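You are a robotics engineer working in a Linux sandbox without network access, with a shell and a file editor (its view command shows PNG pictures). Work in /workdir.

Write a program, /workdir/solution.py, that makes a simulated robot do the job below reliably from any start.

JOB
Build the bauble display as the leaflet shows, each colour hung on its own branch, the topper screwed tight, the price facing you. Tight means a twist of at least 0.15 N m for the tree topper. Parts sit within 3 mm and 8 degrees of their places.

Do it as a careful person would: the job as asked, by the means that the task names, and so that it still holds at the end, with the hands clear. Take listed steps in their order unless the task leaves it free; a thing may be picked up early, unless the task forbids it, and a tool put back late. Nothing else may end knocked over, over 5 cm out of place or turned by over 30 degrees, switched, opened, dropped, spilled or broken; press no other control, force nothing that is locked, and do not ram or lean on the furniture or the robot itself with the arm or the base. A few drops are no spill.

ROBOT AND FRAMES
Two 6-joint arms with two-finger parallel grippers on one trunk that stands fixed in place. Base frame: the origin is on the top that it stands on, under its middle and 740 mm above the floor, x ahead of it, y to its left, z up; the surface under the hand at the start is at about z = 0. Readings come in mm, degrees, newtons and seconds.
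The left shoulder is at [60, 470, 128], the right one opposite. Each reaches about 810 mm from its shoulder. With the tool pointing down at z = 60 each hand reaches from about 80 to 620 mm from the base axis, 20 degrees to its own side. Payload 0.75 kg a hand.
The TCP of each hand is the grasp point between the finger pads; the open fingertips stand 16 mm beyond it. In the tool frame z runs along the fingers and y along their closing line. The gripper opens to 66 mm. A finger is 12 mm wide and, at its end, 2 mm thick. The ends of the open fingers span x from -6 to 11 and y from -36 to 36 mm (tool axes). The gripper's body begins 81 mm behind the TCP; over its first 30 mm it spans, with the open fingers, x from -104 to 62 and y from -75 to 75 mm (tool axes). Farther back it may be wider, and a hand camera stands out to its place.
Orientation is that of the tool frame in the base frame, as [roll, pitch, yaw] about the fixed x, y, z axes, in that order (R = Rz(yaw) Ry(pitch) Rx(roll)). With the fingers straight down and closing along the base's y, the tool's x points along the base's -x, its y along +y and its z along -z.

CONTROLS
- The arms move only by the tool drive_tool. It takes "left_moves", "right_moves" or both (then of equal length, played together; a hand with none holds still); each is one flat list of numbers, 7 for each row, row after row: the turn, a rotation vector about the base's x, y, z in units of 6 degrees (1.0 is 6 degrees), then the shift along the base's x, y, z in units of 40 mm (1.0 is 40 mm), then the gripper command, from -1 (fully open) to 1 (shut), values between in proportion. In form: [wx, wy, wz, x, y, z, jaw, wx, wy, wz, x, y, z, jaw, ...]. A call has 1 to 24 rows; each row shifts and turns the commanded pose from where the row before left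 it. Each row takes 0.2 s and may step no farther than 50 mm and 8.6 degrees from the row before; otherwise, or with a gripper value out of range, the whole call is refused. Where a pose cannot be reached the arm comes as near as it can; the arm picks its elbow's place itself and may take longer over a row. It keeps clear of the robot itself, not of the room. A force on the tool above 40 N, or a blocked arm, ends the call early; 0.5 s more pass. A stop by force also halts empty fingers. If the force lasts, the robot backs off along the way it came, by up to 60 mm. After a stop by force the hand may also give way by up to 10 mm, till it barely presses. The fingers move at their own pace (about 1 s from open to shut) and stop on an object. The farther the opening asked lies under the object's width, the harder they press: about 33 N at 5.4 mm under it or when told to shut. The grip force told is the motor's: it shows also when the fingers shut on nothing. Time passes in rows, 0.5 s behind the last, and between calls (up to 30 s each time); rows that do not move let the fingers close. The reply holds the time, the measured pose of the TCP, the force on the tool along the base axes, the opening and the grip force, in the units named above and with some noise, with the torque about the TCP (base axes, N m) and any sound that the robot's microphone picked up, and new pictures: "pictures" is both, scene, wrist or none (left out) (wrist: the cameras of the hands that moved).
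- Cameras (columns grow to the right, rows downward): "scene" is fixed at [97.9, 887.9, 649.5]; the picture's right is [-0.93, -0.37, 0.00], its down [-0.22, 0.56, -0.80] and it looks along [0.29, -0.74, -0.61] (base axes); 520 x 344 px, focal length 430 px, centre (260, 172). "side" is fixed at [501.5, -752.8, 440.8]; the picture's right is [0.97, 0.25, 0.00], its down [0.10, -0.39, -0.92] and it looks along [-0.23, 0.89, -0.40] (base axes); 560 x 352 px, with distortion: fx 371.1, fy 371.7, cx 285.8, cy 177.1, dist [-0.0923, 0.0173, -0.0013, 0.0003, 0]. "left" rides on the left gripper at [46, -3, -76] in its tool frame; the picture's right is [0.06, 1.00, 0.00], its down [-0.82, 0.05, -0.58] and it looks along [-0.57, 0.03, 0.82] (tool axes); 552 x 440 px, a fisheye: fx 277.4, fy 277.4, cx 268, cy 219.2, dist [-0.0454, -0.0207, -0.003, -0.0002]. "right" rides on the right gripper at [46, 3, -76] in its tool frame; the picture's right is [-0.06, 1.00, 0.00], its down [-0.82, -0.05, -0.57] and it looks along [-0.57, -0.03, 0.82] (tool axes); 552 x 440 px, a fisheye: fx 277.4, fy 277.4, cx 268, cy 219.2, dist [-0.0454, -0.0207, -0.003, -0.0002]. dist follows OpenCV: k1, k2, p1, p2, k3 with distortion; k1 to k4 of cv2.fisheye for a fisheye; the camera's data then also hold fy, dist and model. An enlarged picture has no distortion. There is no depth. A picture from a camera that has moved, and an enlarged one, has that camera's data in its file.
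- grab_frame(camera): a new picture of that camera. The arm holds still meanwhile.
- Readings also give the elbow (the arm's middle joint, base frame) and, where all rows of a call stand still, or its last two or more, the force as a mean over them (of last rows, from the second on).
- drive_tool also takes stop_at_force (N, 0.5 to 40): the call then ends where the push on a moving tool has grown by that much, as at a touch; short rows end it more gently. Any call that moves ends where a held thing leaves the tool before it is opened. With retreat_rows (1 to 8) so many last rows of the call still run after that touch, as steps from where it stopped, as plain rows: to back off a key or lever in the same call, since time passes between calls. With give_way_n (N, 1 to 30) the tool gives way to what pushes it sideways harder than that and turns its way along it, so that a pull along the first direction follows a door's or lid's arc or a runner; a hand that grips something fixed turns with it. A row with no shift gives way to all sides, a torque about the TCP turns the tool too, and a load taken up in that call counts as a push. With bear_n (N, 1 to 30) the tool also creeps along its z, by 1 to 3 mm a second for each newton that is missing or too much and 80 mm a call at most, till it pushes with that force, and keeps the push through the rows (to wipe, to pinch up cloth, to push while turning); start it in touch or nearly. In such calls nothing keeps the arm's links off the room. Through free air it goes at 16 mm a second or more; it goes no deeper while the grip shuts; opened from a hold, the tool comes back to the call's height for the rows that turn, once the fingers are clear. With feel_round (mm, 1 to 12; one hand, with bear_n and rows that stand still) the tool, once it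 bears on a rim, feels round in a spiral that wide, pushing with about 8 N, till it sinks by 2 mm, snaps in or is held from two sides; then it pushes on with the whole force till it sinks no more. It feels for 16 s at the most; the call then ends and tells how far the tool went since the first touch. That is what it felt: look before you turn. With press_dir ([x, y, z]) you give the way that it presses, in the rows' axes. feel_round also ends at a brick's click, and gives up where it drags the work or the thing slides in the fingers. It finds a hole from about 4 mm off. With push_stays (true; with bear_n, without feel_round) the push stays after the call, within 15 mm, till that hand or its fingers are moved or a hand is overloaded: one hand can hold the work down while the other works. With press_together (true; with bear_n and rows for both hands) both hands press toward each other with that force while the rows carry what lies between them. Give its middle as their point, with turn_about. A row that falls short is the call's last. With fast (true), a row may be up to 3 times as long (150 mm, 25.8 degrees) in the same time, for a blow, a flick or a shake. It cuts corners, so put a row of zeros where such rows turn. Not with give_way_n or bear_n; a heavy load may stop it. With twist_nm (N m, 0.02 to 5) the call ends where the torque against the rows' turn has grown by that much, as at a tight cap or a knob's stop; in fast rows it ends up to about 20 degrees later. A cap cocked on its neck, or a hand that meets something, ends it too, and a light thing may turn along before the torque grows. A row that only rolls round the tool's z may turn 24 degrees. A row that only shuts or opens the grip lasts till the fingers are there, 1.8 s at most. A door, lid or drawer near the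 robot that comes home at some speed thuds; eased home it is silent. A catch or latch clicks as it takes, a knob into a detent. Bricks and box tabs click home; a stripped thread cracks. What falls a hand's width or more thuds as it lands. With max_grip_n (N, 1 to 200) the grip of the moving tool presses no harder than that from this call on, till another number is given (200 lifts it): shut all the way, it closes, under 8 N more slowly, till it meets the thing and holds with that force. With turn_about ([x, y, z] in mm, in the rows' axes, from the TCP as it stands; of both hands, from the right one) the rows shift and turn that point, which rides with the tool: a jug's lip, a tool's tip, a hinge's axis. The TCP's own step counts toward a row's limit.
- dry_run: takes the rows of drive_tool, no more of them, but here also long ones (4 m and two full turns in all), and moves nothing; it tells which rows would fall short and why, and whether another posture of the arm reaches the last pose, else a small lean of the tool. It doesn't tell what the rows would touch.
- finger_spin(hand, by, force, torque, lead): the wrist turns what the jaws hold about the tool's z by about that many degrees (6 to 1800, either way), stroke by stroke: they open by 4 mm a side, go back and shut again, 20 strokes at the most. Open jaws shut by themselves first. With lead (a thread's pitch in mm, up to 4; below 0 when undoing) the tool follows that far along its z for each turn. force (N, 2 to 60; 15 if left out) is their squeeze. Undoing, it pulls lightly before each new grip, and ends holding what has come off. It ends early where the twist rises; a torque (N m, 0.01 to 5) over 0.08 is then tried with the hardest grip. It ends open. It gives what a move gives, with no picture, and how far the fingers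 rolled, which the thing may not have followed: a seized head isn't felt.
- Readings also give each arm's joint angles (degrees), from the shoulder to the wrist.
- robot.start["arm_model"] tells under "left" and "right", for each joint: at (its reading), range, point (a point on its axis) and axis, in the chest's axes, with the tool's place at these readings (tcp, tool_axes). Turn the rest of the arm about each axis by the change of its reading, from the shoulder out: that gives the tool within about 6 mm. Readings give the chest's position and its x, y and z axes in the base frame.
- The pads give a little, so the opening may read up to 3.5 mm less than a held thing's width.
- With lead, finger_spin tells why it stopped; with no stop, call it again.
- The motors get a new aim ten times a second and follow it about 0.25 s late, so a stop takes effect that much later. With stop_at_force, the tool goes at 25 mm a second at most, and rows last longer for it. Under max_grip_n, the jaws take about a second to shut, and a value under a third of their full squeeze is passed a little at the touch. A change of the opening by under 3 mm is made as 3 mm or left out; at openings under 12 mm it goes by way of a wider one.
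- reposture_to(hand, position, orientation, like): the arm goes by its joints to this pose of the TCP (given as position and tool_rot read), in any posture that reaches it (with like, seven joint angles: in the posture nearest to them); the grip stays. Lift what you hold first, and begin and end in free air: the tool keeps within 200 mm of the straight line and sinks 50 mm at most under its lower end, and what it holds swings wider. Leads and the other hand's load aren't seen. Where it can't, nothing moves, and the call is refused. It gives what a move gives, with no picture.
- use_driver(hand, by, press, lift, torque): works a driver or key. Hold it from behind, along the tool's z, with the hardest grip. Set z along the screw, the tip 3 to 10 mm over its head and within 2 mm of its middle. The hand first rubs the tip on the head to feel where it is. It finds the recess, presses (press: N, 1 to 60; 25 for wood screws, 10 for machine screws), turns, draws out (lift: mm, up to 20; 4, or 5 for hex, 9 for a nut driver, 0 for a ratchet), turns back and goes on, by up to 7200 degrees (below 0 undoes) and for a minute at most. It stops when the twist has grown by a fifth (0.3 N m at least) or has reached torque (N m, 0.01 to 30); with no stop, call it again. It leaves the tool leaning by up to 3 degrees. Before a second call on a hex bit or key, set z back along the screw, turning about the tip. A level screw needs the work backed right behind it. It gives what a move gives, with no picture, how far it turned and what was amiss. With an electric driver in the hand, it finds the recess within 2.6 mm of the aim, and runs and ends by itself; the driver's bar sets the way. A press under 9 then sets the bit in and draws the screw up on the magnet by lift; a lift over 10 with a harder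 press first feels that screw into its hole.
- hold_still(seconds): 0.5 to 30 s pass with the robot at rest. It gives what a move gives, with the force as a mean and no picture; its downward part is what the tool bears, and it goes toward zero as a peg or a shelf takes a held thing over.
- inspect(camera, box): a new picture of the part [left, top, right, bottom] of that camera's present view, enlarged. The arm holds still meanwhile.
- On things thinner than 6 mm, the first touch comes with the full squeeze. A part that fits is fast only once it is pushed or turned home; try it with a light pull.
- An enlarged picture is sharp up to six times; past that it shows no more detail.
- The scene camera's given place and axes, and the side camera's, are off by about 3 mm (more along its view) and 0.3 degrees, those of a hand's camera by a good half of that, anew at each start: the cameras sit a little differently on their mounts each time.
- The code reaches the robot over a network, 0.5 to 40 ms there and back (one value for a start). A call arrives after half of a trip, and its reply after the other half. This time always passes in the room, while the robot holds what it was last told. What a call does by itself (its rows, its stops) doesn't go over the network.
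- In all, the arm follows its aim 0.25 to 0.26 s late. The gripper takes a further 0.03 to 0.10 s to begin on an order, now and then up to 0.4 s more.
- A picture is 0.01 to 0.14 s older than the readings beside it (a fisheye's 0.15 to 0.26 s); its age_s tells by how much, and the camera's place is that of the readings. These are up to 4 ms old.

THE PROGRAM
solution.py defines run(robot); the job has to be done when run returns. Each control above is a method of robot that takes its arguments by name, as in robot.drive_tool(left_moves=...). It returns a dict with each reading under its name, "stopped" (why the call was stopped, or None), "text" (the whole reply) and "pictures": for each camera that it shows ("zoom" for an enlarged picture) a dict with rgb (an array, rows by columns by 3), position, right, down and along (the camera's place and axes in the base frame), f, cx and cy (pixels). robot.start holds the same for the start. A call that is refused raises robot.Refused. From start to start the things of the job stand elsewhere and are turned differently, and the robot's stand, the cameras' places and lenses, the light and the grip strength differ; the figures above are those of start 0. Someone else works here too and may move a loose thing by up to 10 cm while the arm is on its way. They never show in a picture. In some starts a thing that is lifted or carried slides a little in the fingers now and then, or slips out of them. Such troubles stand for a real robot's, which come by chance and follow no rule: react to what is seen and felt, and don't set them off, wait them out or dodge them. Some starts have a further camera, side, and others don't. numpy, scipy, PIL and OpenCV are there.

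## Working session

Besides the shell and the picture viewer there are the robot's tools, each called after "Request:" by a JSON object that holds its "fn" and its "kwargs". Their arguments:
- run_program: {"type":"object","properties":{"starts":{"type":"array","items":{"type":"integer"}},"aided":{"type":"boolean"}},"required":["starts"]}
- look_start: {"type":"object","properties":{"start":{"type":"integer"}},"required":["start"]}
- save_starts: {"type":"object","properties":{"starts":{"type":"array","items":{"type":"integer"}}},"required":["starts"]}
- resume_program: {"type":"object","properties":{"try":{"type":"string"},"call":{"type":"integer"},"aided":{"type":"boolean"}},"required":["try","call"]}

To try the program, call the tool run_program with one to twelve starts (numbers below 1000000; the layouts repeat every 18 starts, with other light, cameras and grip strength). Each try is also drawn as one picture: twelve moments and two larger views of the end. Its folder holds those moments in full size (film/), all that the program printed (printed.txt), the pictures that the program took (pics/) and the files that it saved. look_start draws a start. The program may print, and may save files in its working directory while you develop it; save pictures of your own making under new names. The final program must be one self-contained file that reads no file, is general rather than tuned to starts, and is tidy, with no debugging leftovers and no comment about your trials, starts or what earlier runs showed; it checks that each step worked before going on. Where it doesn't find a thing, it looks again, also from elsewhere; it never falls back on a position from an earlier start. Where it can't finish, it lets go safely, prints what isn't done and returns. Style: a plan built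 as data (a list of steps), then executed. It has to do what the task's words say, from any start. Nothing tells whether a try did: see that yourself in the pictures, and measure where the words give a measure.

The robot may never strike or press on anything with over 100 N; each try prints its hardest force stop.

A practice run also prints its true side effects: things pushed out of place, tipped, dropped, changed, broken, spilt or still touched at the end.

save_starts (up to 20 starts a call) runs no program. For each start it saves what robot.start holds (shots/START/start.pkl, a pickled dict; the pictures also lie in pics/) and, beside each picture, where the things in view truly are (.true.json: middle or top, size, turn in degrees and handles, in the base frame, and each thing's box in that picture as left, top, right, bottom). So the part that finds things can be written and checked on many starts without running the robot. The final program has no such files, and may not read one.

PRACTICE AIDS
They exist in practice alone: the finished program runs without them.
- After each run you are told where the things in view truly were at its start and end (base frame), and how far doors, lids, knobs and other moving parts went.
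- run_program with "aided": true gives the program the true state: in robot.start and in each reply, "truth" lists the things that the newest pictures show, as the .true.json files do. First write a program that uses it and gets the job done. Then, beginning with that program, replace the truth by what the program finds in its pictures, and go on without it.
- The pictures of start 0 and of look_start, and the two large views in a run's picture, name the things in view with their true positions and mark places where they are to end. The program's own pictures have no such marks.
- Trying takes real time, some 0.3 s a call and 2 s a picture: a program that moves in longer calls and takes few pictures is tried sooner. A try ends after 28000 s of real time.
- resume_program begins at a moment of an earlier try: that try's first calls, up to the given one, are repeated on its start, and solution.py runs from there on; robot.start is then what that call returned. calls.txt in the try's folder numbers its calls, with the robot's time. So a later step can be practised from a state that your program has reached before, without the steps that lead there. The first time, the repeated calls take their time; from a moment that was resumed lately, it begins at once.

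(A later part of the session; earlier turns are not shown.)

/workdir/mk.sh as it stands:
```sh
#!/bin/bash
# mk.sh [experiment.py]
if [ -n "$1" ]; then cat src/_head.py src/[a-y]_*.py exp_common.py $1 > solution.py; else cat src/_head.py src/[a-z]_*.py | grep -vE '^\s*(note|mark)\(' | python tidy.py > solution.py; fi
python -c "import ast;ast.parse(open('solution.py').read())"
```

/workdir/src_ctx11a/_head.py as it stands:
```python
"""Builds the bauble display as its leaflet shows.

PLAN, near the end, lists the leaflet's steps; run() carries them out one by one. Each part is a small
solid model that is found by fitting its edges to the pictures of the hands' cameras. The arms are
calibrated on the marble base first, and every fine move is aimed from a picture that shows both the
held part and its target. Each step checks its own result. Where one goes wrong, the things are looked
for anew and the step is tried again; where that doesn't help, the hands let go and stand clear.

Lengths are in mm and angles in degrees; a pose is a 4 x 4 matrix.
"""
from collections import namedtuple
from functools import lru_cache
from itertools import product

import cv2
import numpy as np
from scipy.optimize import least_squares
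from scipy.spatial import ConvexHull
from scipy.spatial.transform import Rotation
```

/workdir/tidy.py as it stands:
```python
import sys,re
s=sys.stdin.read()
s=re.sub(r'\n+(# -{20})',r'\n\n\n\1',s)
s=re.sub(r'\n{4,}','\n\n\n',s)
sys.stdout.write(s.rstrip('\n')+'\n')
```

Request:
{"fn": "resume_program", "kwargs": {"try": "049_start3533", "call": 393}}

```text
start 3533: the program ran to its end; ended at 965 s after 318 calls; force stops 0; side effects: none; picture: runs/050_start3533/film.png
truly, at the start (base frame, mm): marble base middle [382.0, 138.0, 141.0], turned -85.0 degrees; long sleeve middle [379.0, 25.0, 38.0], turned -63.0 degrees; longest branch middle [291.0, -253.0, 7.0], turned 12.0 degrees; hooked bauble middle [254.0, 455.0, 47.0], turned -89.0 degrees; hooked bauble middle [316.0, 397.0, 47.0], turned -89.0 degrees; hooked bauble middle [317.0, 337.0, 47.0], turned -89.0 degrees; hooked bauble middle [434.0, 460.0, 47.0], turned -89.0 degrees; short sleeve middle [165.0, 170.0, 18.0], turned -74.0 degrees; long branch middle [297.0, -165.0, 7.0], turned -7.0 degrees; hooked bauble middle [257.0, 335.0, 47.0], turned -89.0 degrees; hooked bauble middle [374.0, 458.0, 47.0], turned -89.0 degrees; short sleeve middle [257.0, 269.0, 18.0], turned -110.0 degrees; short branch middle [389.0, -106.0, 7.0], turned 0.0 degrees; hooked bauble middle [314.0, 457.0, 47.0], turned -89.0 degrees; hooked bauble middle [377.0, 338.0, 47.0], turned -89.0 degrees; short sleeve middle [342.0, 247.0, 18.0], turned -82.0 degrees
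truly, at the end (base frame, mm): marble base middle [382.0, 138.0, 141.0], turned -85.0 degrees; long sleeve middle [382.0, 138.0, 67.0], turned -60.0 degrees; longest branch middle [382.0, 138.0, 112.0], turned -85.0 degrees; hooked bauble middle [254.0, 455.0, 47.0], turned -89.0 degrees; hooked bauble middle [316.0, 397.0, 47.0], turned -89.0 degrees; hooked bauble middle [317.0, 337.0, 47.0], turned -89.0 degrees; hooked bauble middle [434.0, 460.0, 47.0], turned -89.0 degrees; short sleeve middle [382.0, 138.0, 187.0], turned -114.0 degrees; long branch middle [382.0, 138.0, 162.0], turned -175.0 degrees; hooked bauble middle [257.0, 335.0, 47.0], turned -89.0 degrees; hooked bauble middle [374.0, 458.0, 47.0], turned -89.0 degrees; short sleeve middle [382.0, 138.0, 137.0], turned 143.0 degrees; short branch middle [382.0, 138.0, 211.0], turned -85.0 degrees; hooked bauble middle [314.0, 457.0, 47.0], turned -89.0 degrees; hooked bauble middle [377.0, 338.0, 47.0], turned -89.0 degrees; short sleeve middle [382.0, 138.0, 236.0], turned -119.0 degrees
```

```bash
cd /workdir && grep -vE "match|down|post" runs/050_start3533/notes.txt | cut -c1-130
```

```text
393 == mark ready
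501 FOUND short branch [377.9 -56.1 5.9] 1.2
514 take short branch [-0.1 -1.3 0.4] 5.8
517 dry r short branch [320.0 -200.0] 120 0
541 take short branch [2.0 3.3 -1.4] 23.4
557 stud [0.1 -1.6 -9.5] [14.1 -7.2 5.6]
564 == mark s8
580 take short sleeve [-1.1 1.2 0.1] 20.9
596 stud [-0.5 0.2 -11.1] [1.1 -1.5 6.4]
603 == mark s9
618 take shortest branch [-1.0 -1.6 -0.2] 5.8
621 dry r shortest branch [320.0 -200.0] -60 0
648 take shortest branch [-0.3 -0.2 -0.1] 23.4
663 stud [-0.3 0.0 -8.7] [7.5 -15.4 6.1]
669 == mark s10
685 take topper [-0.9 -0.3 0.1] 31.7
703 stud [-0.1 -0.2 -9.1] [12.0 -11.3 10.1]
707 gap 5.5
707 == mark s11
```

```bash
cd /workdir && for d in runs/049_start*; do echo "$(basename $d) tag $(grep -E '^[0-9]+ tag ' $d/notes.txt | cut -d' ' -f3-) | $(grep stroke $d/notes.txt | tail -1 | sed 's/.*stroke //; s/\].*/]/') $(grep -c stroke $d/notes.txt) $(grep ' gap ' $d/notes.txt | tail -1 | cut -d' ' -f2,3) | $(grep REVIEW $d/notes.txt | awk '{printf "%s/%s ", $6,$7}') C$(grep -c CENTRE $d/notes.txt)"; done
```

```text
049_start3204 tag [0.6 0.4 -0.6 -0.5 0.6 -0.0] | [0.8 0.2 0.4 0.7 1.7 3.4] 16 gap 0.3 | 0.3/-1.7 0.9/-1.1 0.1/-0.1 0.6/-0.1 -0.1/0.5 -0.2/0.0 0.0/-0.5 0.7/-0.4 0.3/-1.0 -0.7/-0.5  C0
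049_start3314 tag [-0.2 -0.6 -0.1 -0.2 0.4 0.1] | [1.2 2.5 4.3] 17 gap 0.9 | -0.9/-4.1 0.9/3.0 0.4/-0.0 0.0/-0.5 -0.6/-0.1 0.1/-0.0 0.8/-0.1 0.1/2.1 0.5/0.3 0.7/-0.2  C0
049_start3423 tag [0.3 0.7 -0.2 -0.2 0.4 -0.0] | [1.4 3.6] 17 gap 1.4 | 0.5/-2.4 0.6/-0.7 -0.3/-0.4 0.3/-0.4 -0.1/-0.6 -0.2/-0.3 0.1/-1.1 0.5/-0.5 0.6/-1.0 -0.6/-0.2  C0
049_start3533 tag [0.2 -0.5 0.3 -0.4 0.8 0.0] |  0  |  C0
049_start3643 tag [-0.4 -0.6 0.2 -0.3 0.4 0.1] | [1.2 1.4 2.6 3.8] 17 gap 0.5 | 0.2/-3.5 0.0/-0.6 -0.9/-0.4 0.8/-0.7 0.3/-0.4 -0.6/-0.8 -0.1/2.8 0.4/-0.8 -0.0/-0.6 -0.5/-0.8  C0
049_start3754 tag [0.7 0.4 -0.2 -0.4 0.1 0.1] | [3.9] 19 gap 0.6 | -0.1/2.6 0.4/-3.4 -0.7/0.1 0.9/-0.5 0.1/-0.3 0.5/-0.1 -0.7/-0.2 0.5/-0.6 1.0/-1.0 0.3/0.0  C0
049_start3863 tag [-0.7 1.3 0.2 -0.3 0.4 -0.1] | [1.0 2.5 2.8 4.5] 17 gap 0.2 | -0.4/-2.6 1.1/1.6 0.8/-1.0 0.0/-0.9 0.3/-0.7 -0.0/-0.5 0.0/-1.0 -0.7/-0.6 -0.6/-0.4 -0.2/-0.6  C0
049_start3973 tag [-0.1 0.3 -0.1 -0.5 0.5 0.1] | [0.1 0.1 0.5 0.7 0.7 3.8] 19 gap 0.2 | 0.6/-1.0 0.9/-0.9 0.6/-0.3 0.1/-0.9 -0.8/-0.5 -0.4/-0.7 0.7/0.3 0.1/-0.8 0.9/-0.5 -0.3/-1.2  C0
049_start4069 tag [-0.3 -0.3 0.3 -0.3 0.8 0.0] | [0.8 2.0 3.7] 17 gap 0.5 | 0.2/-3.5 -0.0/-0.8 0.0/0.2 -0.1/-0.6 -0.2/-0.1 0.7/-0.2 0.3/-0.7 0.5/-0.5 -0.3/-0.2 -0.5/-0.4  C0
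049_start4180 tag [0.4 -0.1 -0.0 -0.3 0.2 0.0] | [4.8] 17 gap 1.1 | 0.1/-1.3 -0.3/-1.0 0.7/-0.3 -0.6/-0.2 -0.1/-0.2 0.5/-0.9 -0.1/-0.0 0.2/-0.8 1.2/-0.5 0.2/-0.1  C0
049_start4293 tag [0.9 0.5 0.0 -0.3 0.8 0.0] | [0.4 1.7 3.2 3.5] 17 gap 0.8 | -0.0/1.0 0.6/-1.2 0.0/0.1 1.4/-0.6 -0.6/-0.5 -0.5/-0.5 -0.2/-0.3 0.3/-0.1 -0.1/-0.6 -0.6/-0.5  C0
049_start4408 tag [0.3 0.1 0.2 0.0 0.6 0.1] | [0.6 4.0] 17 gap 0.7 | 0.4/-1.0 1.0/-2.9 0.3/-0.5 0.9/-0.8 -0.5/-0.8 0.7/-0.5 0.0/-0.7 0.0/-0.7 0.5/-0.6 0.1/-1.0  C0
```

View /workdir/runs/049_start3863/film.png

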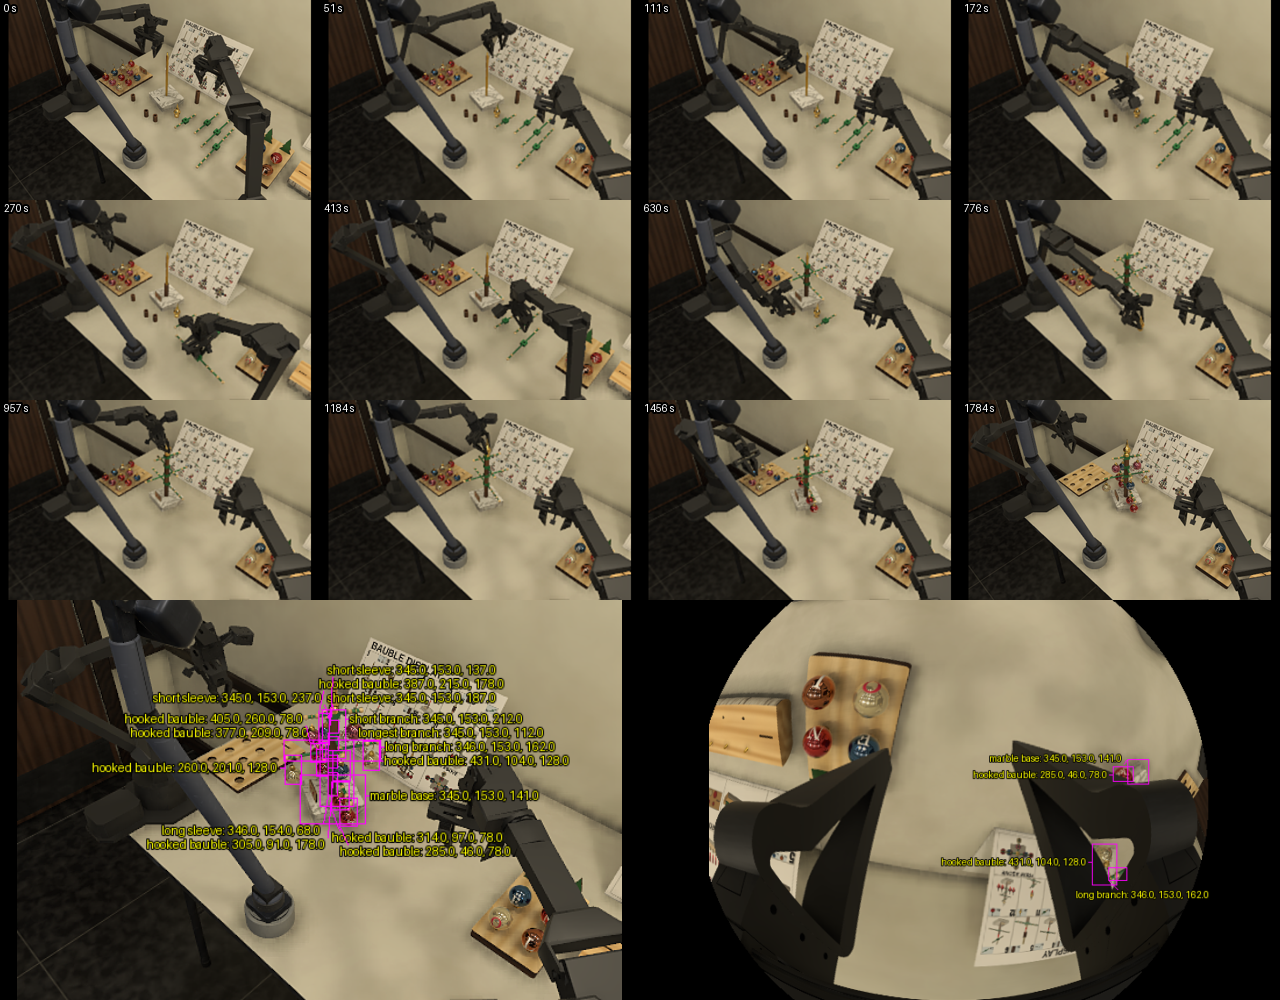

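```bash
cd /workdir && for s in 3863 3973; do echo $s; grep -E "stroke| gap " runs/049_start$s/notes.txt | tail -9 | cut -c1-120; done
```

```text
3863
774 gap -0.9 [-2.6 -0.9 0.0 0.0 0.0 -2.1]
783 stroke [-0.2 1.0 0.3 0.3 -0.2 0.2] [-0.1 0.8 0.8 -1.0 0.0 0.4] 30.6
787 gap -1.2 [-0.5 -0.1 0.0 0.0 0.0 -0.4]
796 stroke [0.0 0.9 0.2 0.9 0.5 0.4] [0.3 0.6 -1.5 -0.6 -0.1 0.5] 29.9
800 gap 0.1 [0.0 -0.2 0.0 0.0 0.0 -0.1]
809 stroke [-0.2 0.7 -0.1 0.5 0.2 1.0] [-0.6 -0.3 -0.4 -0.7 0.0 0.5] 30.4
813 gap -1.6 [-0.8 -0.4 0.0 0.0 0.0 -3.5]
820 stroke [1.0 2.5 2.8 4.5] [2.9 2.4 0.3 -0.8 0.4 1.8] 29.6
824 gap 0.2 [3.3 2.3 0.0 0.0 0.0 -9.1]
3973
825 gap 1.2 [-0.3 0.0 0.0 0.0 0.0 -0.1]
834 stroke [0.0 0.2 0.7 0.6 1.0 3.1] [-0.5 1.2 0.7 -0.0 -0.1 1.4] 30.4
838 gap 0.9 [0.1 0.1 0.0 0.0 0.0 -0.1]
847 stroke [0.3 0.1 0.3 0.2 0.6 3.1] [-0.4 -0.5 -1.2 0.1 -0.6 -0.6] 29.9
851 gap 0.7 [0.1 -0.2 0.0 0.0 0.0 0.0]
860 stroke [0.0 0.0 0.8 0.2 0.6 3.0] [-0.5 1.2 -0.5 0.4 -0.0 0.3] 30.4
864 gap 0.5 [0.1 -0.1 0.0 0.0 0.0 -0.1]
873 stroke [0.1 0.1 0.5 0.7 0.7 3.8] [-0.8 -0.3 0.6 0.2 -0.1 0.4] 30.4
877 gap 0.2 [-0.2 -0.1 0.0 0.0 0.0 -3.3]
```

```bash
cd /workdir && cp -r src src_ctx11b && ./mk.sh && python lint.py && cp solution.py final_b.py && grep -nE "^\s*#|note|mark\(|open\(|pickle|truth" solution.py | grep -v -- "-----" | cut -c1-170; tail -62 solution.py | head -5
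```

```text
unused def run
unused in hides {'margin', 'eye'}
unused in cloud {'spacing'}
attrs never read set()
undefined set()
lines 2307 longest 140 over 140: 0
110:# Every shape gives its outline as seen from an eye, what it hides, distances to it, and a cloud.
399:# How much a pixel looks like each material, from its redness u, blueness v and lightness l,
400:# all as logarithms and measured against the table top.
933:# A ValueError comes from a fit to a picture that shows too little.
1755:# Where the stud is felt for after each look at it: millimetres ahead of the hand, and to its side.
2058:# Places of the rod in the plane of the hook (toward its opening, up): clear of it, in its mouth, and bearing it.
    if cell.left.held and (isinstance(troubles[-1], BadGrip) or len(troubles) > 1 or cell.left.grip not in cell.left.held.kind.grips):
        put_down(cell, cell.left)
    for thing in cell.things:
        if thing.in_hand is None and (thing.lost or thing.goal is not None):
            miss = None if thing.goal is None else cell.miss_of(thing, thing.goal)
```

Request:
{"fn": "run_program", "kwargs": {"starts": [4506,4616,4728,4838,4947,5057,5148,5258,5367,5477,5587,5698]}}

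```text
start 4506: the program ran to its end; ended at 1836 s after 1300 calls; force stops 0; side effects: none; picture: runs/051_start4506/film.png
truly, at the start (base frame, mm): marble base middle [402.0, 157.0, 141.0], turned -81.0 degrees; long sleeve middle [486.0, 24.0, 38.0], turned -92.0 degrees; longest branch middle [389.0, -253.0, 7.0], turned 4.0 degrees; hooked bauble middle [246.0, 486.0, 47.0], turned -95.0 degrees; hooked bauble middle [300.0, 421.0, 47.0], turned -95.0 degrees; hooked bauble middle [295.0, 361.0, 47.0], turned -95.0 degrees; hooked bauble middle [426.0, 469.0, 47.0], turned -95.0 degrees; short sleeve middle [189.0, 267.0, 18.0], turned -98.0 degrees; long branch middle [282.0, -151.0, 7.0], turned -3.0 degrees; hooked bauble middle [235.0, 367.0, 47.0], turned -95.0 degrees; hooked bauble middle [366.0, 475.0, 47.0], turned -95.0 degrees; short sleeve middle [262.0, 287.0, 18.0], turned -95.0 degrees; short branch middle [365.0, -105.0, 7.0], turned 0.0 degrees; hooked bauble middle [306.0, 480.0, 47.0], turned -95.0 degrees; hooked bauble middle [354.0, 355.0, 47.0], turned -95.0 degrees; short sleeve middle [214.0, 170.0, 18.0], turned -93.0 degrees
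truly, at the end (base frame, mm): marble base middle [394.0, 158.0, 141.0], turned -98.0 degrees; long sleeve middle [394.0, 158.0, 68.0], turned -113.0 degrees; longest branch middle [394.0, 158.0, 112.0], turned 82.0 degrees; hooked bauble middle [402.0, 222.0, 78.0], turned -10.0 degrees; hooked bauble middle [385.0, 93.0, 78.0], turned -8.0 degrees; hooked bauble middle [410.0, 279.0, 78.0], turned -8.0 degrees; hooked bauble middle [377.0, 38.0, 78.0], turned -8.0 degrees; short sleeve middle [393.0, 158.0, 137.0], turned 96.0 degrees; long branch middle [393.0, 158.0, 162.0], turned -7.0 degrees; hooked bauble middle [297.0, 171.0, 128.0], turned -97.0 degrees; hooked bauble middle [490.0, 146.0, 128.0], turned -97.0 degrees; short sleeve middle [393.0, 158.0, 187.0], turned 157.0 degrees; short branch middle [394.0, 158.0, 212.0], turned 81.0 degrees; hooked bauble middle [405.0, 231.0, 178.0], turned -9.0 degrees; hooked bauble middle [382.0, 84.0, 178.0], turned -9.0 degrees; short sleeve middle [393.0, 158.0, 237.0], turned -166.0 degrees

start 4616: the program ran to its end; ended at 2002 s after 1419 calls; force stops 0; side effects: none; picture: runs/051_start4616/film.png
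truly, at the start (base frame, mm): marble base middle [395.0, 146.0, 141.0], turned -78.0 degrees; long sleeve middle [407.0, 14.0, 38.0], turned -68.0 degrees; longest branch middle [397.0, -251.0, 7.0], turned 1.0 degrees; hooked bauble middle [215.0, 469.0, 47.0], turned -93.0 degrees; hooked bauble middle [272.0, 406.0, 47.0], turned -93.0 degrees; hooked bauble middle [269.0, 346.0, 47.0], turned -93.0 degrees; hooked bauble middle [395.0, 460.0, 47.0], turned -93.0 degrees; short sleeve middle [200.0, 204.0, 18.0], turned -116.0 degrees; long branch middle [426.0, -186.0, 7.0], turned 12.0 degrees; hooked bauble middle [209.0, 349.0, 47.0], turned -93.0 degrees; hooked bauble middle [335.0, 463.0, 47.0], turned -93.0 degrees; short sleeve middle [222.0, 252.0, 18.0], turned -74.0 degrees; short branch middle [381.0, -108.0, 7.0], turned 1.0 degrees; hooked bauble middle [275.0, 466.0, 47.0], turned -93.0 degrees; hooked bauble middle [329.0, 343.0, 47.0], turned -93.0 degrees; short sleeve middle [359.0, 263.0, 18.0], turned -60.0 degrees
truly, at the end (base frame, mm): marble base middle [393.0, 144.0, 141.0], turned -80.0 degrees; long sleeve middle [393.0, 144.0, 68.0], turned -127.0 degrees; longest branch middle [393.0, 144.0, 112.0], turned 100.0 degrees; hooked bauble middle [382.0, 208.0, 78.0], turned 6.0 degrees; hooked bauble middle [405.0, 79.0, 78.0], turned 10.0 degrees; hooked bauble middle [372.0, 264.0, 78.0], turned 10.0 degrees; hooked bauble middle [414.0, 24.0, 78.0], turned 10.0 degrees; short sleeve middle [393.0, 144.0, 187.0], turned -46.0 degrees; long branch middle [393.0, 144.0, 162.0], turned -171.0 degrees; hooked bauble middle [297.0, 128.0, 128.0], turned -81.0 degrees; hooked bauble middle [490.0, 160.0, 128.0], turned -81.0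 degrees; short sleeve middle [393.0, 144.0, 137.0], turned -141.0 degrees; short branch middle [393.0, 144.0, 212.0], turned 98.0 degrees; hooked bauble middle [383.0, 217.0, 178.0], turned 8.0 degrees; hooked bauble middle [403.0, 71.0, 178.0], turned 8.0 degrees; short sleeve middle [393.0, 144.0, 237.0], turned -133.0 degrees
hang a gold bauble on the long branch, 98 mm from the post: the long branch is not where it was
hang a gold bauble on the long branch, 98 mm from the post: the long branch is not where it was

start 4728: the program ran to its end; ended at 3465 s after 2314 calls; force stops 0; side effects: none; picture: runs/051_start4728/film.png
truly, at the start (base frame, mm): marble base middle [406.0, 134.0, 141.0], turned -90.0 degrees; long sleeve middle [496.0, -17.0, 38.0], turned -103.0 degrees; longest branch middle [479.0, -240.0, 7.0], turned -6.0 degrees; hooked bauble middle [276.0, 478.0, 47.0], turned -97.0 degrees; hooked bauble middle [328.0, 411.0, 47.0], turned -97.0 degrees; hooked bauble middle [321.0, 351.0, 47.0], turned -97.0 degrees; hooked bauble middle [454.0, 455.0, 47.0], turned -97.0 degrees; short sleeve middle [236.0, 263.0, 18.0], turned -82.0 degrees; long branch middle [426.0, -165.0, 7.0], turned 10.0 degrees; hooked bauble middle [261.0, 359.0, 47.0], turned -97.0 degrees; hooked bauble middle [395.0, 463.0, 47.0], turned -97.0 degrees; short sleeve middle [277.0, 218.0, 18.0], turned -85.0 degrees; short branch middle [403.0, -95.0, 7.0], turned 2.0 degrees; hooked bauble middle [335.0, 470.0, 47.0], turned -97.0 degrees; hooked bauble middle [380.0, 344.0, 47.0], turned -97.0 degrees; short sleeve middle [387.0, 268.0, 18.0], turned -101.0 degrees
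truly, at the end (base frame, mm): marble base middle [406.0, 134.0, 141.0], turned -90.0 degrees; long sleeve middle [406.0, 133.0, 68.0], turned -76.0 degrees; longest branch middle [406.0, 133.0, 112.0], turned 90.0 degrees; hooked bauble middle [276.0, 478.0, 47.0], turned -97.0 degrees; hooked bauble middle [328.0, 411.0, 47.0], turned -97.0 degrees; hooked bauble middle [320.0, 351.0, 47.0], turned -97.0 degrees; hooked bauble middle [454.0, 455.0, 47.0], turned -97.0 degrees; short sleeve middle [406.0, 134.0, 137.0], turned 154.0 degrees; long branch middle [326.0, -210.0, 7.0], turned -62.0 degrees; hooked bauble middle [261.0, 359.0, 47.0], turned -97.0 degrees; hooked bauble middle [395.0, 463.0, 47.0], turned -97.0 degrees; short sleeve middle [277.0, 218.0, 18.0], turned -85.0 degrees; short branch middle [403.0, -95.0, 7.0], turned 2.0 degrees; hooked bauble middle [335.0, 470.0, 47.0], turned -97.0 degrees; hooked bauble middle [380.0, 344.0, 47.0], turned -97.0 degrees; short sleeve middle [387.0, 268.0, 18.0], turned -101.0 degrees
slide on the long branch, crosswise: the left hand does not get hold of the long branch
slide on the long branch, crosswise: the left hand does not get hold of the long branch
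slide on the long branch, crosswise: the left hand does not get hold of the long branch
slide on the long branch, crosswise: the left hand does not get hold of the long branch
slide on the long branch, crosswise: the left hand does not get hold of the long branch
slide on the long branch, crosswise: the left hand does not get hold of the long branch
Stopped: it has gone wrong too often
Not done: slide on the long branch, crosswise
Not done: slide on the second short sleeve
Not done: slide on the short branch
Not done: slide on the third short sleeve
Not done: slide on the shortest branch, crosswise
Not done: set the topper on the stud
Not done: screw the topper tight
Not done: hang a red bauble on the longest branch, 65 mm from the post
Not done: hang a red bauble on the longest branch, 65 mm from the post
Not done: hang a red bauble on the longest branch, 122 mm from the post
Not done: hang a red bauble on the longest branch, 122 mm from the post
Not done: hang a gold bauble on the long branch, 98 mm from the post
Not done: hang a gold bauble on the long branch, 98 mm from the post
Not done: hang a blue bauble on the short branch, 74 mm from the post
Not done: hang a blue bauble on the short branch, 74 mm from the post
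Not done: hang a pink bauble on the shortest branch, 50 mm from the post
Not done: hang a pink bauble on the shortest branch, 50 mm from the post
Not done: see that a red bauble still hangs on the longest branch, 65 mm from the post
Not done: see that a red bauble still hangs on the longest branch, 65 mm from the post
Not done: see that a red bauble still hangs on the longest branch, 122 mm from the post
Not done: see that a red bauble still hangs on the longest branch, 122 mm from the post
Not done: see that a gold bauble still hangs on the long branch, 98 mm from the post
Not done: see that a gold bauble still hangs on the long branch, 98 mm from the post
Not done: see that a blue bauble still hangs on the short branch, 74 mm from the post
Not done: see that a blue bauble still hangs on the short branch, 74 mm from the post
Not done: see that a pink bauble still hangs on the shortest branch, 50 mm from the post
Not done: see that a pink bauble still hangs on the shortest branch, 50 mm from the post

start 4838: the program ran to its end; ended at 1723 s after 1248 calls; force stops 0; side effects: none; picture: runs/051_start4838/film.png
truly, at the start (base frame, mm): marble base middle [359.0, 119.0, 141.0], turned -90.0 degrees; long sleeve middle [419.0, 19.0, 38.0], turned -65.0 degrees; longest branch middle [439.0, -246.0, 7.0], turned -2.0 degrees; hooked bauble middle [259.0, 471.0, 47.0], turned -87.0 degrees; hooked bauble middle [323.0, 414.0, 47.0], turned -87.0 degrees; hooked bauble middle [326.0, 354.0, 47.0], turned -87.0 degrees; hooked bauble middle [439.0, 481.0, 47.0], turned -87.0 degrees; short sleeve middle [185.0, 202.0, 18.0], turned -129.0 degrees; long branch middle [309.0, -175.0, 7.0], turned 5.0 degrees; hooked bauble middle [266.0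, 351.0, 47.0], turned -87.0 degrees; hooked bauble middle [379.0, 478.0, 47.0], turned -87.0 degrees; short sleeve middle [177.0, 125.0, 18.0], turned -90.0 degrees; short branch middle [347.0, -105.0, 7.0], turned 1.0 degrees; hooked bauble middle [319.0, 474.0, 47.0], turned -87.0 degrees; hooked bauble middle [386.0, 358.0, 47.0], turned -87.0 degrees; short sleeve middle [261.0, 258.0, 18.0], turned -127.0 degrees
truly, at the end (base frame, mm): marble base middle [362.0, 121.0, 141.0], turned -93.0 degrees; long sleeve middle [362.0, 121.0, 68.0], turned -75.0 degrees; longest branch middle [362.0, 121.0, 112.0], turned 87.0 degrees; hooked bauble middle [359.0, 56.0, 78.0], turned 1.0 degrees; hooked bauble middle [365.0, 186.0, 78.0], turned -3.0 degrees; hooked bauble middle [356.0, 0.0, 78.0], turned -3.0 degrees; hooked bauble middle [368.0, 244.0, 78.0], turned -3.0 degrees; short sleeve middle [362.0, 121.0, 187.0], turned -141.0 degrees; long branch middle [362.0, 121.0, 162.0], turned 177.0 degrees; hooked bauble middle [265.0, 127.0, 128.0], turned -93.0 degrees; hooked bauble middle [461.0, 115.0, 128.0], turned -93.0 degrees; short sleeve middle [362.0, 121.0, 237.0], turned -133.0 degrees; short branch middle [362.0, 121.0, 212.0], turned -94.0 degrees; hooked bauble middle [357.0, 47.0, 178.0], turned -5.0 degrees; hooked bauble middle [367.0, 196.0, 178.0], turned -4.0 degrees; short sleeve middle [362.0, 121.0, 137.0], turned 134.0 degrees

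start 4947: the program ran to its end; ended at 1843 s after 1311 calls; force stops 0; side effects: none; picture: runs/051_start4947/film.png
truly, at the start (base frame, mm): marble base middle [388.0, 99.0, 141.0], turned -90.0 degrees; long sleeve middle [467.0, -32.0, 38.0], turned -83.0 degrees; longest branch middle [249.0, -224.0, 7.0], turned -1.0 degrees; hooked bauble middle [232.0, 459.0, 47.0], turned -86.0 degrees; hooked bauble middle [296.0, 404.0, 47.0], turned -86.0 degrees; hooked bauble middle [301.0, 344.0, 47.0], turned -86.0 degrees; hooked bauble middle [412.0, 473.0, 47.0], turned -86.0 degrees; short sleeve middle [216.0, 167.0, 18.0], turned -93.0 degrees; long branch middle [384.0, -171.0, 7.0], turned 4.0 degrees; hooked bauble middle [241.0, 340.0, 47.0], turned -86.0 degrees; hooked bauble middle [352.0, 468.0, 47.0], turned -86.0 degrees; short sleeve middle [284.0, 228.0, 18.0], turned -53.0 degrees; short branch middle [297.0, -114.0, 7.0], turned -4.0 degrees; hooked bauble middle [292.0, 464.0, 47.0], turned -86.0 degrees; hooked bauble middle [361.0, 349.0, 47.0], turned -86.0 degrees; short sleeve middle [420.0, 210.0, 18.0], turned -60.0 degrees
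truly, at the end (base frame, mm): marble base middle [390.0, 98.0, 141.0], turned -91.0 degrees; long sleeve middle [390.0, 98.0, 68.0], turned -167.0 degrees; longest branch middle [390.0, 98.0, 112.0], turned 88.0 degrees; hooked bauble middle [392.0, 164.0, 78.0], turned -4.0 degrees; hooked bauble middle [388.0, 33.0, 78.0], turned 1.0 degrees; hooked bauble middle [394.0, 220.0, 78.0], turned -2.0 degrees; hooked bauble middle [387.0, -23.0, 78.0], turned -2.0 degrees; short sleeve middle [390.0, 98.0, 187.0], turned -148.0 degrees; long branch middle [390.0, 98.0, 162.0], turned 178.0 degrees; hooked bauble middle [293.0, 102.0, 128.0], turned -91.0 degrees; hooked bauble middle [489.0, 95.0, 128.0], turned -91.0 degrees; short sleeve middle [390.0, 99.0, 137.0], turned -166.0 degrees; short branch middle [390.0, 98.0, 212.0], turned 87.0 degrees; hooked bauble middle [386.0, 23.0, 178.0], turned 0.0 degrees; hooked bauble middle [395.0, 173.0, 178.0], turned -3.0 degrees; short sleeve middle [390.0, 98.0, 237.0], turned 21.0 degrees

start 5057: the program ran to its end; ended at 1678 s after 1226 calls; force stops 0; side effects: none; picture: runs/051_start5057/film.png
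truly, at the start (base frame, mm): marble base middle [386.0, 141.0, 141.0], turned -93.0 degrees; long sleeve middle [489.0, 15.0, 38.0], turned -98.0 degrees; longest branch middle [384.0, -253.0, 7.0], turned -8.0 degrees; hooked bauble middle [229.0, 456.0, 47.0], turned -81.0 degrees; hooked bauble middle [298.0, 406.0, 47.0], turned -81.0 degrees; hooked bauble middle [307.0, 347.0, 47.0], turned -81.0 degrees; hooked bauble middle [407.0, 484.0, 47.0], turned -81.0 degrees; short sleeve middle [187.0, 199.0, 18.0], turned -76.0 degrees; long branch middle [297.0, -154.0, 7.0], turned -5.0 degrees; hooked bauble middle [248.0, 337.0, 47.0], turned -81.0 degrees; hooked bauble middle [347.0, 475.0, 47.0], turned -81.0 degrees; short sleeve middle [268.0, 192.0, 18.0], turned -124.0 degrees; short branch middle [354.0, -105.0, 7.0], turned 0.0 degrees; hooked bauble middle [288.0, 465.0, 47.0], turned -81.0 degrees; hooked bauble middle [367.0, 356.0, 47.0], turned -81.0 degrees; short sleeve middle [254.0, 268.0, 18.0], turned -68.0 degrees
truly, at the end (base frame, mm): marble base middle [387.0, 142.0, 141.0], turned -95.0 degrees; long sleeve middle [386.0, 142.0, 68.0], turned -109.0 degrees; longest branch middle [387.0, 142.0, 112.0], turned 85.0 degrees; hooked bauble middle [382.0, 78.0, 78.0], turned -4.0 degrees; hooked bauble middle [392.0, 207.0, 78.0], turned -8.0 degrees; hooked bauble middle [377.0, 21.0, 78.0], turned -4.0 degrees; hooked bauble middle [397.0, 263.0, 78.0], turned -5.0 degrees; short sleeve middle [387.0, 142.0, 187.0], turned -141.0 degrees; long branch middle [387.0, 142.0, 162.0], turned 175.0 degrees; hooked bauble middle [484.0, 134.0, 128.0], turned -95.0 degrees; hooked bauble middle [290.0, 151.0, 128.0], turned -95.0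 degrees; short sleeve middle [387.0, 142.0, 237.0], turned 178.0 degrees; short branch middle [387.0, 142.0, 212.0], turned -96.0 degrees; hooked bauble middle [380.0, 69.0, 178.0], turned -6.0 degrees; hooked bauble middle [395.0, 216.0, 178.0], turned -6.0 degrees; short sleeve middle [387.0, 142.0, 137.0], turned -129.0 degrees

start 5148: the program ran to its end; ended at 1819 s after 1289 calls; force stops 0; side effects: none; picture: runs/051_start5148/film.png
truly, at the start (base frame, mm): marble base middle [373.0, 154.0, 141.0], turned -82.0 degrees; long sleeve middle [444.0, -2.0, 38.0], turned -101.0 degrees; longest branch middle [346.0, -242.0, 7.0], turned 13.0 degrees; hooked bauble middle [256.0, 486.0, 47.0], turned -98.0 degrees; hooked bauble middle [307.0, 418.0, 47.0], turned -98.0 degrees; hooked bauble middle [299.0, 359.0, 47.0], turned -98.0 degrees; hooked bauble middle [434.0, 462.0, 47.0], turned -98.0 degrees; short sleeve middle [158.0, 228.0, 18.0], turned -79.0 degrees; long branch middle [376.0, -155.0, 7.0], turned -4.0 degrees; hooked bauble middle [240.0, 367.0, 47.0], turned -98.0 degrees; hooked bauble middle [375.0, 470.0, 47.0], turned -98.0 degrees; short sleeve middle [355.0, 278.0, 18.0], turned -93.0 degrees; short branch middle [357.0, -102.0, 7.0], turned -1.0 degrees; hooked bauble middle [315.0, 478.0, 47.0], turned -98.0 degrees; hooked bauble middle [359.0, 351.0, 47.0], turned -98.0 degrees; short sleeve middle [401.0, 270.0, 18.0], turned -54.0 degrees
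truly, at the end (base frame, mm): marble base middle [372.0, 153.0, 141.0], turned -82.0 degrees; long sleeve middle [372.0, 153.0, 68.0], turned -97.0 degrees; longest branch middle [372.0, 153.0, 112.0], turned 98.0 degrees; hooked bauble middle [363.0, 218.0, 78.0], turned 7.0 degrees; hooked bauble middle [381.0, 89.0, 78.0], turned 10.0 degrees; hooked bauble middle [355.0, 273.0, 78.0], turned 8.0 degrees; hooked bauble middle [389.0, 33.0, 78.0], turned 8.0 degrees; short sleeve middle [372.0, 153.0, 137.0], turned 84.0 degrees; long branch middle [372.0, 153.0, 162.0], turned -171.0 degrees; hooked bauble middle [470.0, 169.0, 128.0], turned -81.0 degrees; hooked bauble middle [275.0, 138.0, 128.0], turned -82.0 degrees; short sleeve middle [372.0, 154.0, 187.0], turned 173.0 degrees; short branch middle [372.0, 153.0, 212.0], turned -83.0 degrees; hooked bauble middle [381.0, 79.0, 178.0], turned 8.0 degrees; hooked bauble middle [363.0, 226.0, 178.0], turned 8.0 degrees; short sleeve middle [372.0, 153.0, 237.0], turned 32.0 degrees

start 5258: the program ran to its end; ended at 1879 s after 1320 calls; force stops 0; side effects: none; picture: runs/051_start5258/film.png
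truly, at the start (base frame, mm): marble base middle [393.0, 161.0, 141.0], turned -107.0 degrees; long sleeve middle [467.0, -25.0, 38.0], turned -104.0 degrees; longest branch middle [420.0, -227.0, 7.0], turned 10.0 degrees; hooked bauble middle [292.0, 482.0, 47.0], turned -88.0 degrees; hooked bauble middle [354.0, 424.0, 47.0], turned -88.0 degrees; hooked bauble middle [357.0, 364.0, 47.0], turned -88.0 degrees; hooked bauble middle [472.0, 489.0, 47.0], turned -88.0 degrees; short sleeve middle [185.0, 187.0, 18.0], turned -74.0 degrees; long branch middle [341.0, -160.0, 7.0], turned 0.0 degrees; hooked bauble middle [297.0, 362.0, 47.0], turned -88.0 degrees; hooked bauble middle [412.0, 486.0, 47.0], turned -88.0 degrees; short sleeve middle [261.0, 171.0, 18.0], turned -120.0 degrees; short branch middle [440.0, -108.0, 7.0], turned -2.0 degrees; hooked bauble middle [352.0, 484.0, 47.0], turned -88.0 degrees; hooked bauble middle [416.0, 367.0, 47.0], turned -88.0 degrees; short sleeve middle [267.0, 274.0, 18.0], turned -111.0 degrees
truly, at the end (base frame, mm): marble base middle [390.0, 156.0, 141.0], turned -94.0 degrees; long sleeve middle [390.0, 156.0, 68.0], turned -163.0 degrees; longest branch middle [390.0, 156.0, 112.0], turned 89.0 degrees; hooked bauble middle [391.0, 221.0, 78.0], turned -4.0 degrees; hooked bauble middle [389.0, 91.0, 78.0], turned -1.0 degrees; hooked bauble middle [392.0, 278.0, 78.0], turned -1.0 degrees; hooked bauble middle [388.0, 34.0, 78.0], turned -1.0 degrees; short sleeve middle [390.0, 156.0, 187.0], turned -140.0 degrees; long branch middle [390.0, 156.0, 162.0], turned 176.0 degrees; hooked bauble middle [293.0, 163.0, 128.0], turned -94.0 degrees; hooked bauble middle [488.0, 149.0, 128.0], turned -94.0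 degrees; short sleeve middle [390.0, 156.0, 237.0], turned 145.0 degrees; short branch middle [390.0, 156.0, 212.0], turned 84.0 degrees; hooked bauble middle [397.0, 230.0, 178.0], turned -6.0 degrees; hooked bauble middle [383.0, 82.0, 178.0], turned -6.0 degrees; short sleeve middle [390.0, 157.0, 137.0], turned -138.0 degrees
slide on the long sleeve: the long sleeve does not sit well in the left hand

start 5367: the program ran to its end; ended at 1794 s after 1282 calls; force stops 0; side effects: none; picture: runs/051_start5367/film.png
truly, at the start (base frame, mm): marble base middle [390.0, 156.0, 141.0], turned -105.0 degrees; long sleeve middle [487.0, 25.0, 38.0], turned -75.0 degrees; longest branch middle [263.0, -239.0, 7.0], turned 15.0 degrees; hooked bauble middle [290.0, 451.0, 47.0], turned -91.0 degrees; hooked bauble middle [349.0, 390.0, 47.0], turned -91.0 degrees; hooked bauble middle [348.0, 330.0, 47.0], turned -91.0 degrees; hooked bauble middle [470.0, 447.0, 47.0], turned -91.0 degrees; short sleeve middle [237.0, 267.0, 18.0], turned -97.0 degrees; long branch middle [362.0, -159.0, 7.0], turned -1.0 degrees; hooked bauble middle [288.0, 331.0, 47.0], turned -91.0 degrees; hooked bauble middle [410.0, 449.0, 47.0], turned -91.0 degrees; short sleeve middle [206.0, 174.0, 18.0], turned -73.0 degrees; short branch middle [315.0, -104.0, 7.0], turned -3.0 degrees; hooked bauble middle [350.0, 450.0, 47.0], turned -91.0 degrees; hooked bauble middle [408.0, 329.0, 47.0], turned -91.0 degrees; short sleeve middle [275.0, 208.0, 18.0], turned -81.0 degrees
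truly, at the end (base frame, mm): marble base middle [390.0, 150.0, 141.0], turned -97.0 degrees; long sleeve middle [391.0, 151.0, 68.0], turned -170.0 degrees; longest branch middle [390.0, 150.0, 112.0], turned 87.0 degrees; hooked bauble middle [394.0, 215.0, 78.0], turned -5.0 degrees; hooked bauble middle [386.0, 85.0, 78.0], turned -3.0 degrees; hooked bauble middle [397.0, 272.0, 78.0], turned 180.0 degrees; hooked bauble middle [383.0, 29.0, 78.0], turned -3.0 degrees; short sleeve middle [390.0, 150.0, 137.0], turned -141.0 degrees; long branch middle [390.0, 150.0, 162.0], turned 173.0 degrees; hooked bauble middle [293.0, 161.0, 128.0], turned -96.0 degrees; hooked bauble middle [487.0, 139.0, 128.0], turned -96.0 degrees; short sleeve middle [390.0, 151.0, 187.0], turned -139.0 degrees; short branch middle [390.0, 150.0, 212.0], turned -99.0 degrees; hooked bauble middle [402.0, 223.0, 178.0], turned -9.0 degrees; hooked bauble middle [378.0, 77.0, 178.0], turned -9.0 degrees; short sleeve middle [390.0, 151.0, 237.0], turned -138.0 degrees

start 5477: the program ran to its end; ended at 1887 s after 1311 calls; force stops 0; side effects: none; picture: runs/051_start5477/film.png
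truly, at the start (base frame, mm): marble base middle [382.0, 138.0, 141.0], turned -85.0 degrees; long sleeve middle [379.0, 25.0, 38.0], turned -63.0 degrees; longest branch middle [291.0, -253.0, 7.0], turned 12.0 degrees; hooked bauble middle [254.0, 455.0, 47.0], turned -89.0 degrees; hooked bauble middle [316.0, 397.0, 47.0], turned -89.0 degrees; hooked bauble middle [317.0, 337.0, 47.0], turned -89.0 degrees; hooked bauble middle [434.0, 460.0, 47.0], turned -89.0 degrees; short sleeve middle [165.0, 170.0, 18.0], turned -74.0 degrees; long branch middle [297.0, -165.0, 7.0], turned -7.0 degrees; hooked bauble middle [257.0, 335.0, 47.0], turned -89.0 degrees; hooked bauble middle [374.0, 458.0, 47.0], turned -89.0 degrees; short sleeve middle [257.0, 269.0, 18.0], turned -110.0 degrees; short branch middle [389.0, -106.0, 7.0], turned 0.0 degrees; hooked bauble middle [314.0, 457.0, 47.0], turned -89.0 degrees; hooked bauble middle [377.0, 338.0, 47.0], turned -89.0 degrees; short sleeve middle [342.0, 247.0, 18.0], turned -82.0 degrees
truly, at the end (base frame, mm): marble base middle [385.0, 140.0, 141.0], turned -90.0 degrees; long sleeve middle [385.0, 140.0, 68.0], turned -158.0 degrees; longest branch middle [385.0, 140.0, 112.0], turned -90.0 degrees; hooked bauble middle [385.0, 75.0, 78.0], turned 0.0 degrees; hooked bauble middle [386.0, 204.0, 78.0], turned -4.0 degrees; hooked bauble middle [385.0, 17.0, 78.0], turned 0.0 degrees; hooked bauble middle [386.0, 261.0, 78.0], turned 0.0 degrees; short sleeve middle [385.0, 140.0, 187.0], turned -117.0 degrees; long branch middle [385.0, 139.0, 162.0], turned 179.0 degrees; hooked bauble middle [483.0, 138.0, 128.0], turned -91.0 degrees; hooked bauble middle [287.0, 142.0, 128.0], turned -91.0 degrees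; short sleeve middle [385.0, 140.0, 137.0], turned 79.0 degrees; short branch middle [385.0, 140.0, 212.0], turned 88.0 degrees; hooked bauble middle [388.0, 214.0, 178.0], turned -2.0 degrees; hooked bauble middle [383.0, 65.0, 178.0], turned -2.0 degrees; short sleeve middle [385.0, 140.0, 237.0], turned -146.0 degrees

start 5587: the program ran to its end; ended at 1873 s after 1306 calls; force stops 0; side effects: none; picture: runs/051_start5587/film.png
truly, at the start (base frame, mm): marble base middle [366.0, 107.0, 141.0], turned -83.0 degrees; long sleeve middle [471.0, 45.0, 38.0], turned -118.0 degrees; longest branch middle [288.0, -220.0, 7.0], turned 3.0 degrees; hooked bauble middle [267.0, 468.0, 47.0], turned -91.0 degrees; hooked bauble middle [326.0, 407.0, 47.0], turned -91.0 degrees; hooked bauble middle [326.0, 347.0, 47.0], turned -91.0 degrees; hooked bauble middle [447.0, 465.0, 47.0], turned -91.0 degrees; short sleeve middle [371.0, 212.0, 18.0], turned -80.0 degrees; long branch middle [345.0, -169.0, 7.0], turned 2.0 degrees; hooked bauble middle [266.0, 348.0, 47.0], turned -91.0 degrees; hooked bauble middle [387.0, 466.0, 47.0], turned -91.0 degrees; short sleeve middle [246.0, 165.0, 18.0], turned -61.0 degrees; short branch middle [341.0, -111.0, 7.0], turned 3.0 degrees; hooked bauble middle [327.0, 467.0, 47.0], turned -91.0 degrees; hooked bauble middle [386.0, 346.0, 47.0], turned -91.0 degrees; short sleeve middle [193.0, 140.0, 18.0], turned -120.0 degrees
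truly, at the end (base frame, mm): marble base middle [370.0, 110.0, 141.0], turned -88.0 degrees; long sleeve middle [371.0, 110.0, 68.0], turned -40.0 degrees; longest branch middle [370.0, 110.0, 112.0], turned 89.0 degrees; hooked bauble middle [372.0, 175.0, 78.0], turned -4.0 degrees; hooked bauble middle [369.0, 45.0, 78.0], turned 3.0 degrees; hooked bauble middle [372.0, 232.0, 78.0], turned -1.0 degrees; hooked bauble middle [369.0, -11.0, 78.0], turned -1.0 degrees; short sleeve middle [370.0, 111.0, 237.0], turned 37.0 degrees; long branch middle [370.0, 110.0, 162.0], turned 1.0 degrees; hooked bauble middle [468.0, 112.0, 128.0], turned -89.0 degrees; hooked bauble middle [272.0, 108.0, 128.0], turned -89.0 degrees; short sleeve middle [370.0, 111.0, 187.0], turned -112.0 degrees; short branch middle [371.0, 110.0, 212.0], turned 91.0 degrees; hooked bauble middle [370.0, 184.0, 178.0], turned 0.0 degrees; hooked bauble middle [371.0, 37.0, 178.0], turned 1.0 degrees; short sleeve middle [371.0, 110.0, 137.0], turned 179.0 degrees

start 5698: the program ran to its end; ended at 1756 s after 1218 calls; force stops 0; side effects: none; picture: runs/051_start5698/film.png
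truly, at the start (base frame, mm): marble base middle [368.0, 155.0, 141.0], turned -84.0 degrees; long sleeve middle [461.0, 52.0, 38.0], turned -96.0 degrees; longest branch middle [341.0, -246.0, 7.0], turned -16.0 degrees; hooked bauble middle [268.0, 483.0, 47.0], turned -89.0 degrees; hooked bauble middle [330.0, 425.0, 47.0], turned -89.0 degrees; hooked bauble middle [331.0, 365.0, 47.0], turned -89.0 degrees; hooked bauble middle [448.0, 487.0, 47.0], turned -89.0 degrees; short sleeve middle [253.0, 151.0, 18.0], turned -88.0 degrees; long branch middle [351.0, -162.0, 7.0], turned -3.0 degrees; hooked bauble middle [271.0, 363.0, 47.0], turned -89.0 degrees; hooked bauble middle [388.0, 486.0, 47.0], turned -89.0 degrees; short sleeve middle [224.0, 246.0, 18.0], turned -87.0 degrees; short branch middle [382.0, -107.0, 7.0], turned -6.0 degrees; hooked bauble middle [328.0, 485.0, 47.0], turned -89.0 degrees; hooked bauble middle [391.0, 366.0, 47.0], turned -89.0 degrees; short sleeve middle [419.0, 286.0, 18.0], turned -66.0 degrees
truly, at the end (base frame, mm): marble base middle [368.0, 154.0, 141.0], turned -84.0 degrees; long sleeve middle [368.0, 155.0, 68.0], turned -127.0 degrees; longest branch middle [367.0, 155.0, 112.0], turned 97.0 degrees; hooked bauble middle [375.0, 89.0, 78.0], turned 7.0 degrees; hooked bauble middle [360.0, 219.0, 78.0], turned -173.0 degrees; hooked bauble middle [381.0, 33.0, 78.0], turned 7.0 degrees; hooked bauble middle [354.0, 275.0, 78.0], turned 7.0 degrees; short sleeve middle [368.0, 154.0, 187.0], turned -80.0 degrees; long branch middle [367.0, 154.0, 162.0], turned -174.0 degrees; hooked bauble middle [269.0, 145.0, 128.0], turned -84.0 degrees; hooked bauble middle [465.0, 164.0, 128.0], turned -84.0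 degrees; short sleeve middle [367.0, 155.0, 137.0], turned -129.0 degrees; short branch middle [367.0, 154.0, 212.0], turned -86.0 degrees; hooked bauble middle [362.0, 228.0, 178.0], turned 1.0 degrees; hooked bauble middle [373.0, 80.0, 178.0], turned 4.0 degrees; short sleeve middle [368.0, 155.0, 237.0], turned 22.0 degrees
```

```bash
cd /workdir && cmp solution.py final_b.py && echo same
ls runs/051_start4728; ls runs/051_start4728/pics | wc -l; ls runs/051_start4728/pics | grep png | tr '\n' ' ' | cut -c1-900; echo; grep -n inspect runs/051_start4728/calls.txt | sed -n 48,66p | cut -c1-120
```

```text
same
calls.txt
film
film.png
pics
printed.txt
solution.py
1264
000_left.png 000_right.png 000_scene.png 000_side.png 002_side.png 006_zoom.png 009_zoom.png 013_zoom.png 016_zoom.png 020_zoom.png 023_zoom.png 027_zoom.png 031_zoom.png 034_zoom.png 038_zoom.png 041_zoom.png 045_zoom.png 049_zoom.png 052_zoom.png 056_zoom.png 060_zoom.png 063_zoom.png 067_zoom.png 070_zoom.png 074_zoom.png 077_zoom.png 083_zoom.png 087_zoom.png 090_zoom.png 094_zoom.png 097_zoom.png 1001_zoom.png 1004_zoom.png 1007_zoom.png 1011_zoom.png 1014_zoom.png 1017_zoom.png 101_zoom.png 1020_zoom.png 1023_zoom.png 1029_zoom.png 1037_zoom.png 1040_zoom.png 1044_zoom.png 1047_zoom.png 1050_zoom.png 1053_zoom.png 1056_zoom.png 1059_zoom.png 1062_zoom.png 1066_zoom.png 1069_zoom.png 106_zoom.png 1072_zoom.png 1075_zoom.png 1078_zoom.png 1082_side.png 1085_zoom.png 1090_zoom.png 1098_zoom.png 109_zoom.png 1101_zoom.png 1104_zoom.png 1107_zoom.png 1110_zoom.png 1113_zoom.png 1116_zoo

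183:183 260.1 s inspect
188:188 264.9 s inspect
196:196 272.5 s inspect
201:201 280.1 s inspect
204:204 282.8 s inspect
219:219 309.8 s inspect
225:225 319.9 s inspect
230:230 324.1 s inspect
238:238 331.8 s inspect
242:242 340.1 s inspect
254:254 358.5 s inspect
259:259 364.8 s inspect
262:262 369.9 s inspect
267:267 373.9 s inspect
275:275 381.4 s inspect
281:281 391.4 s inspect
284:284 394.1 s inspect
296:296 416.9 s inspect
303:303 431.3 s inspect
```

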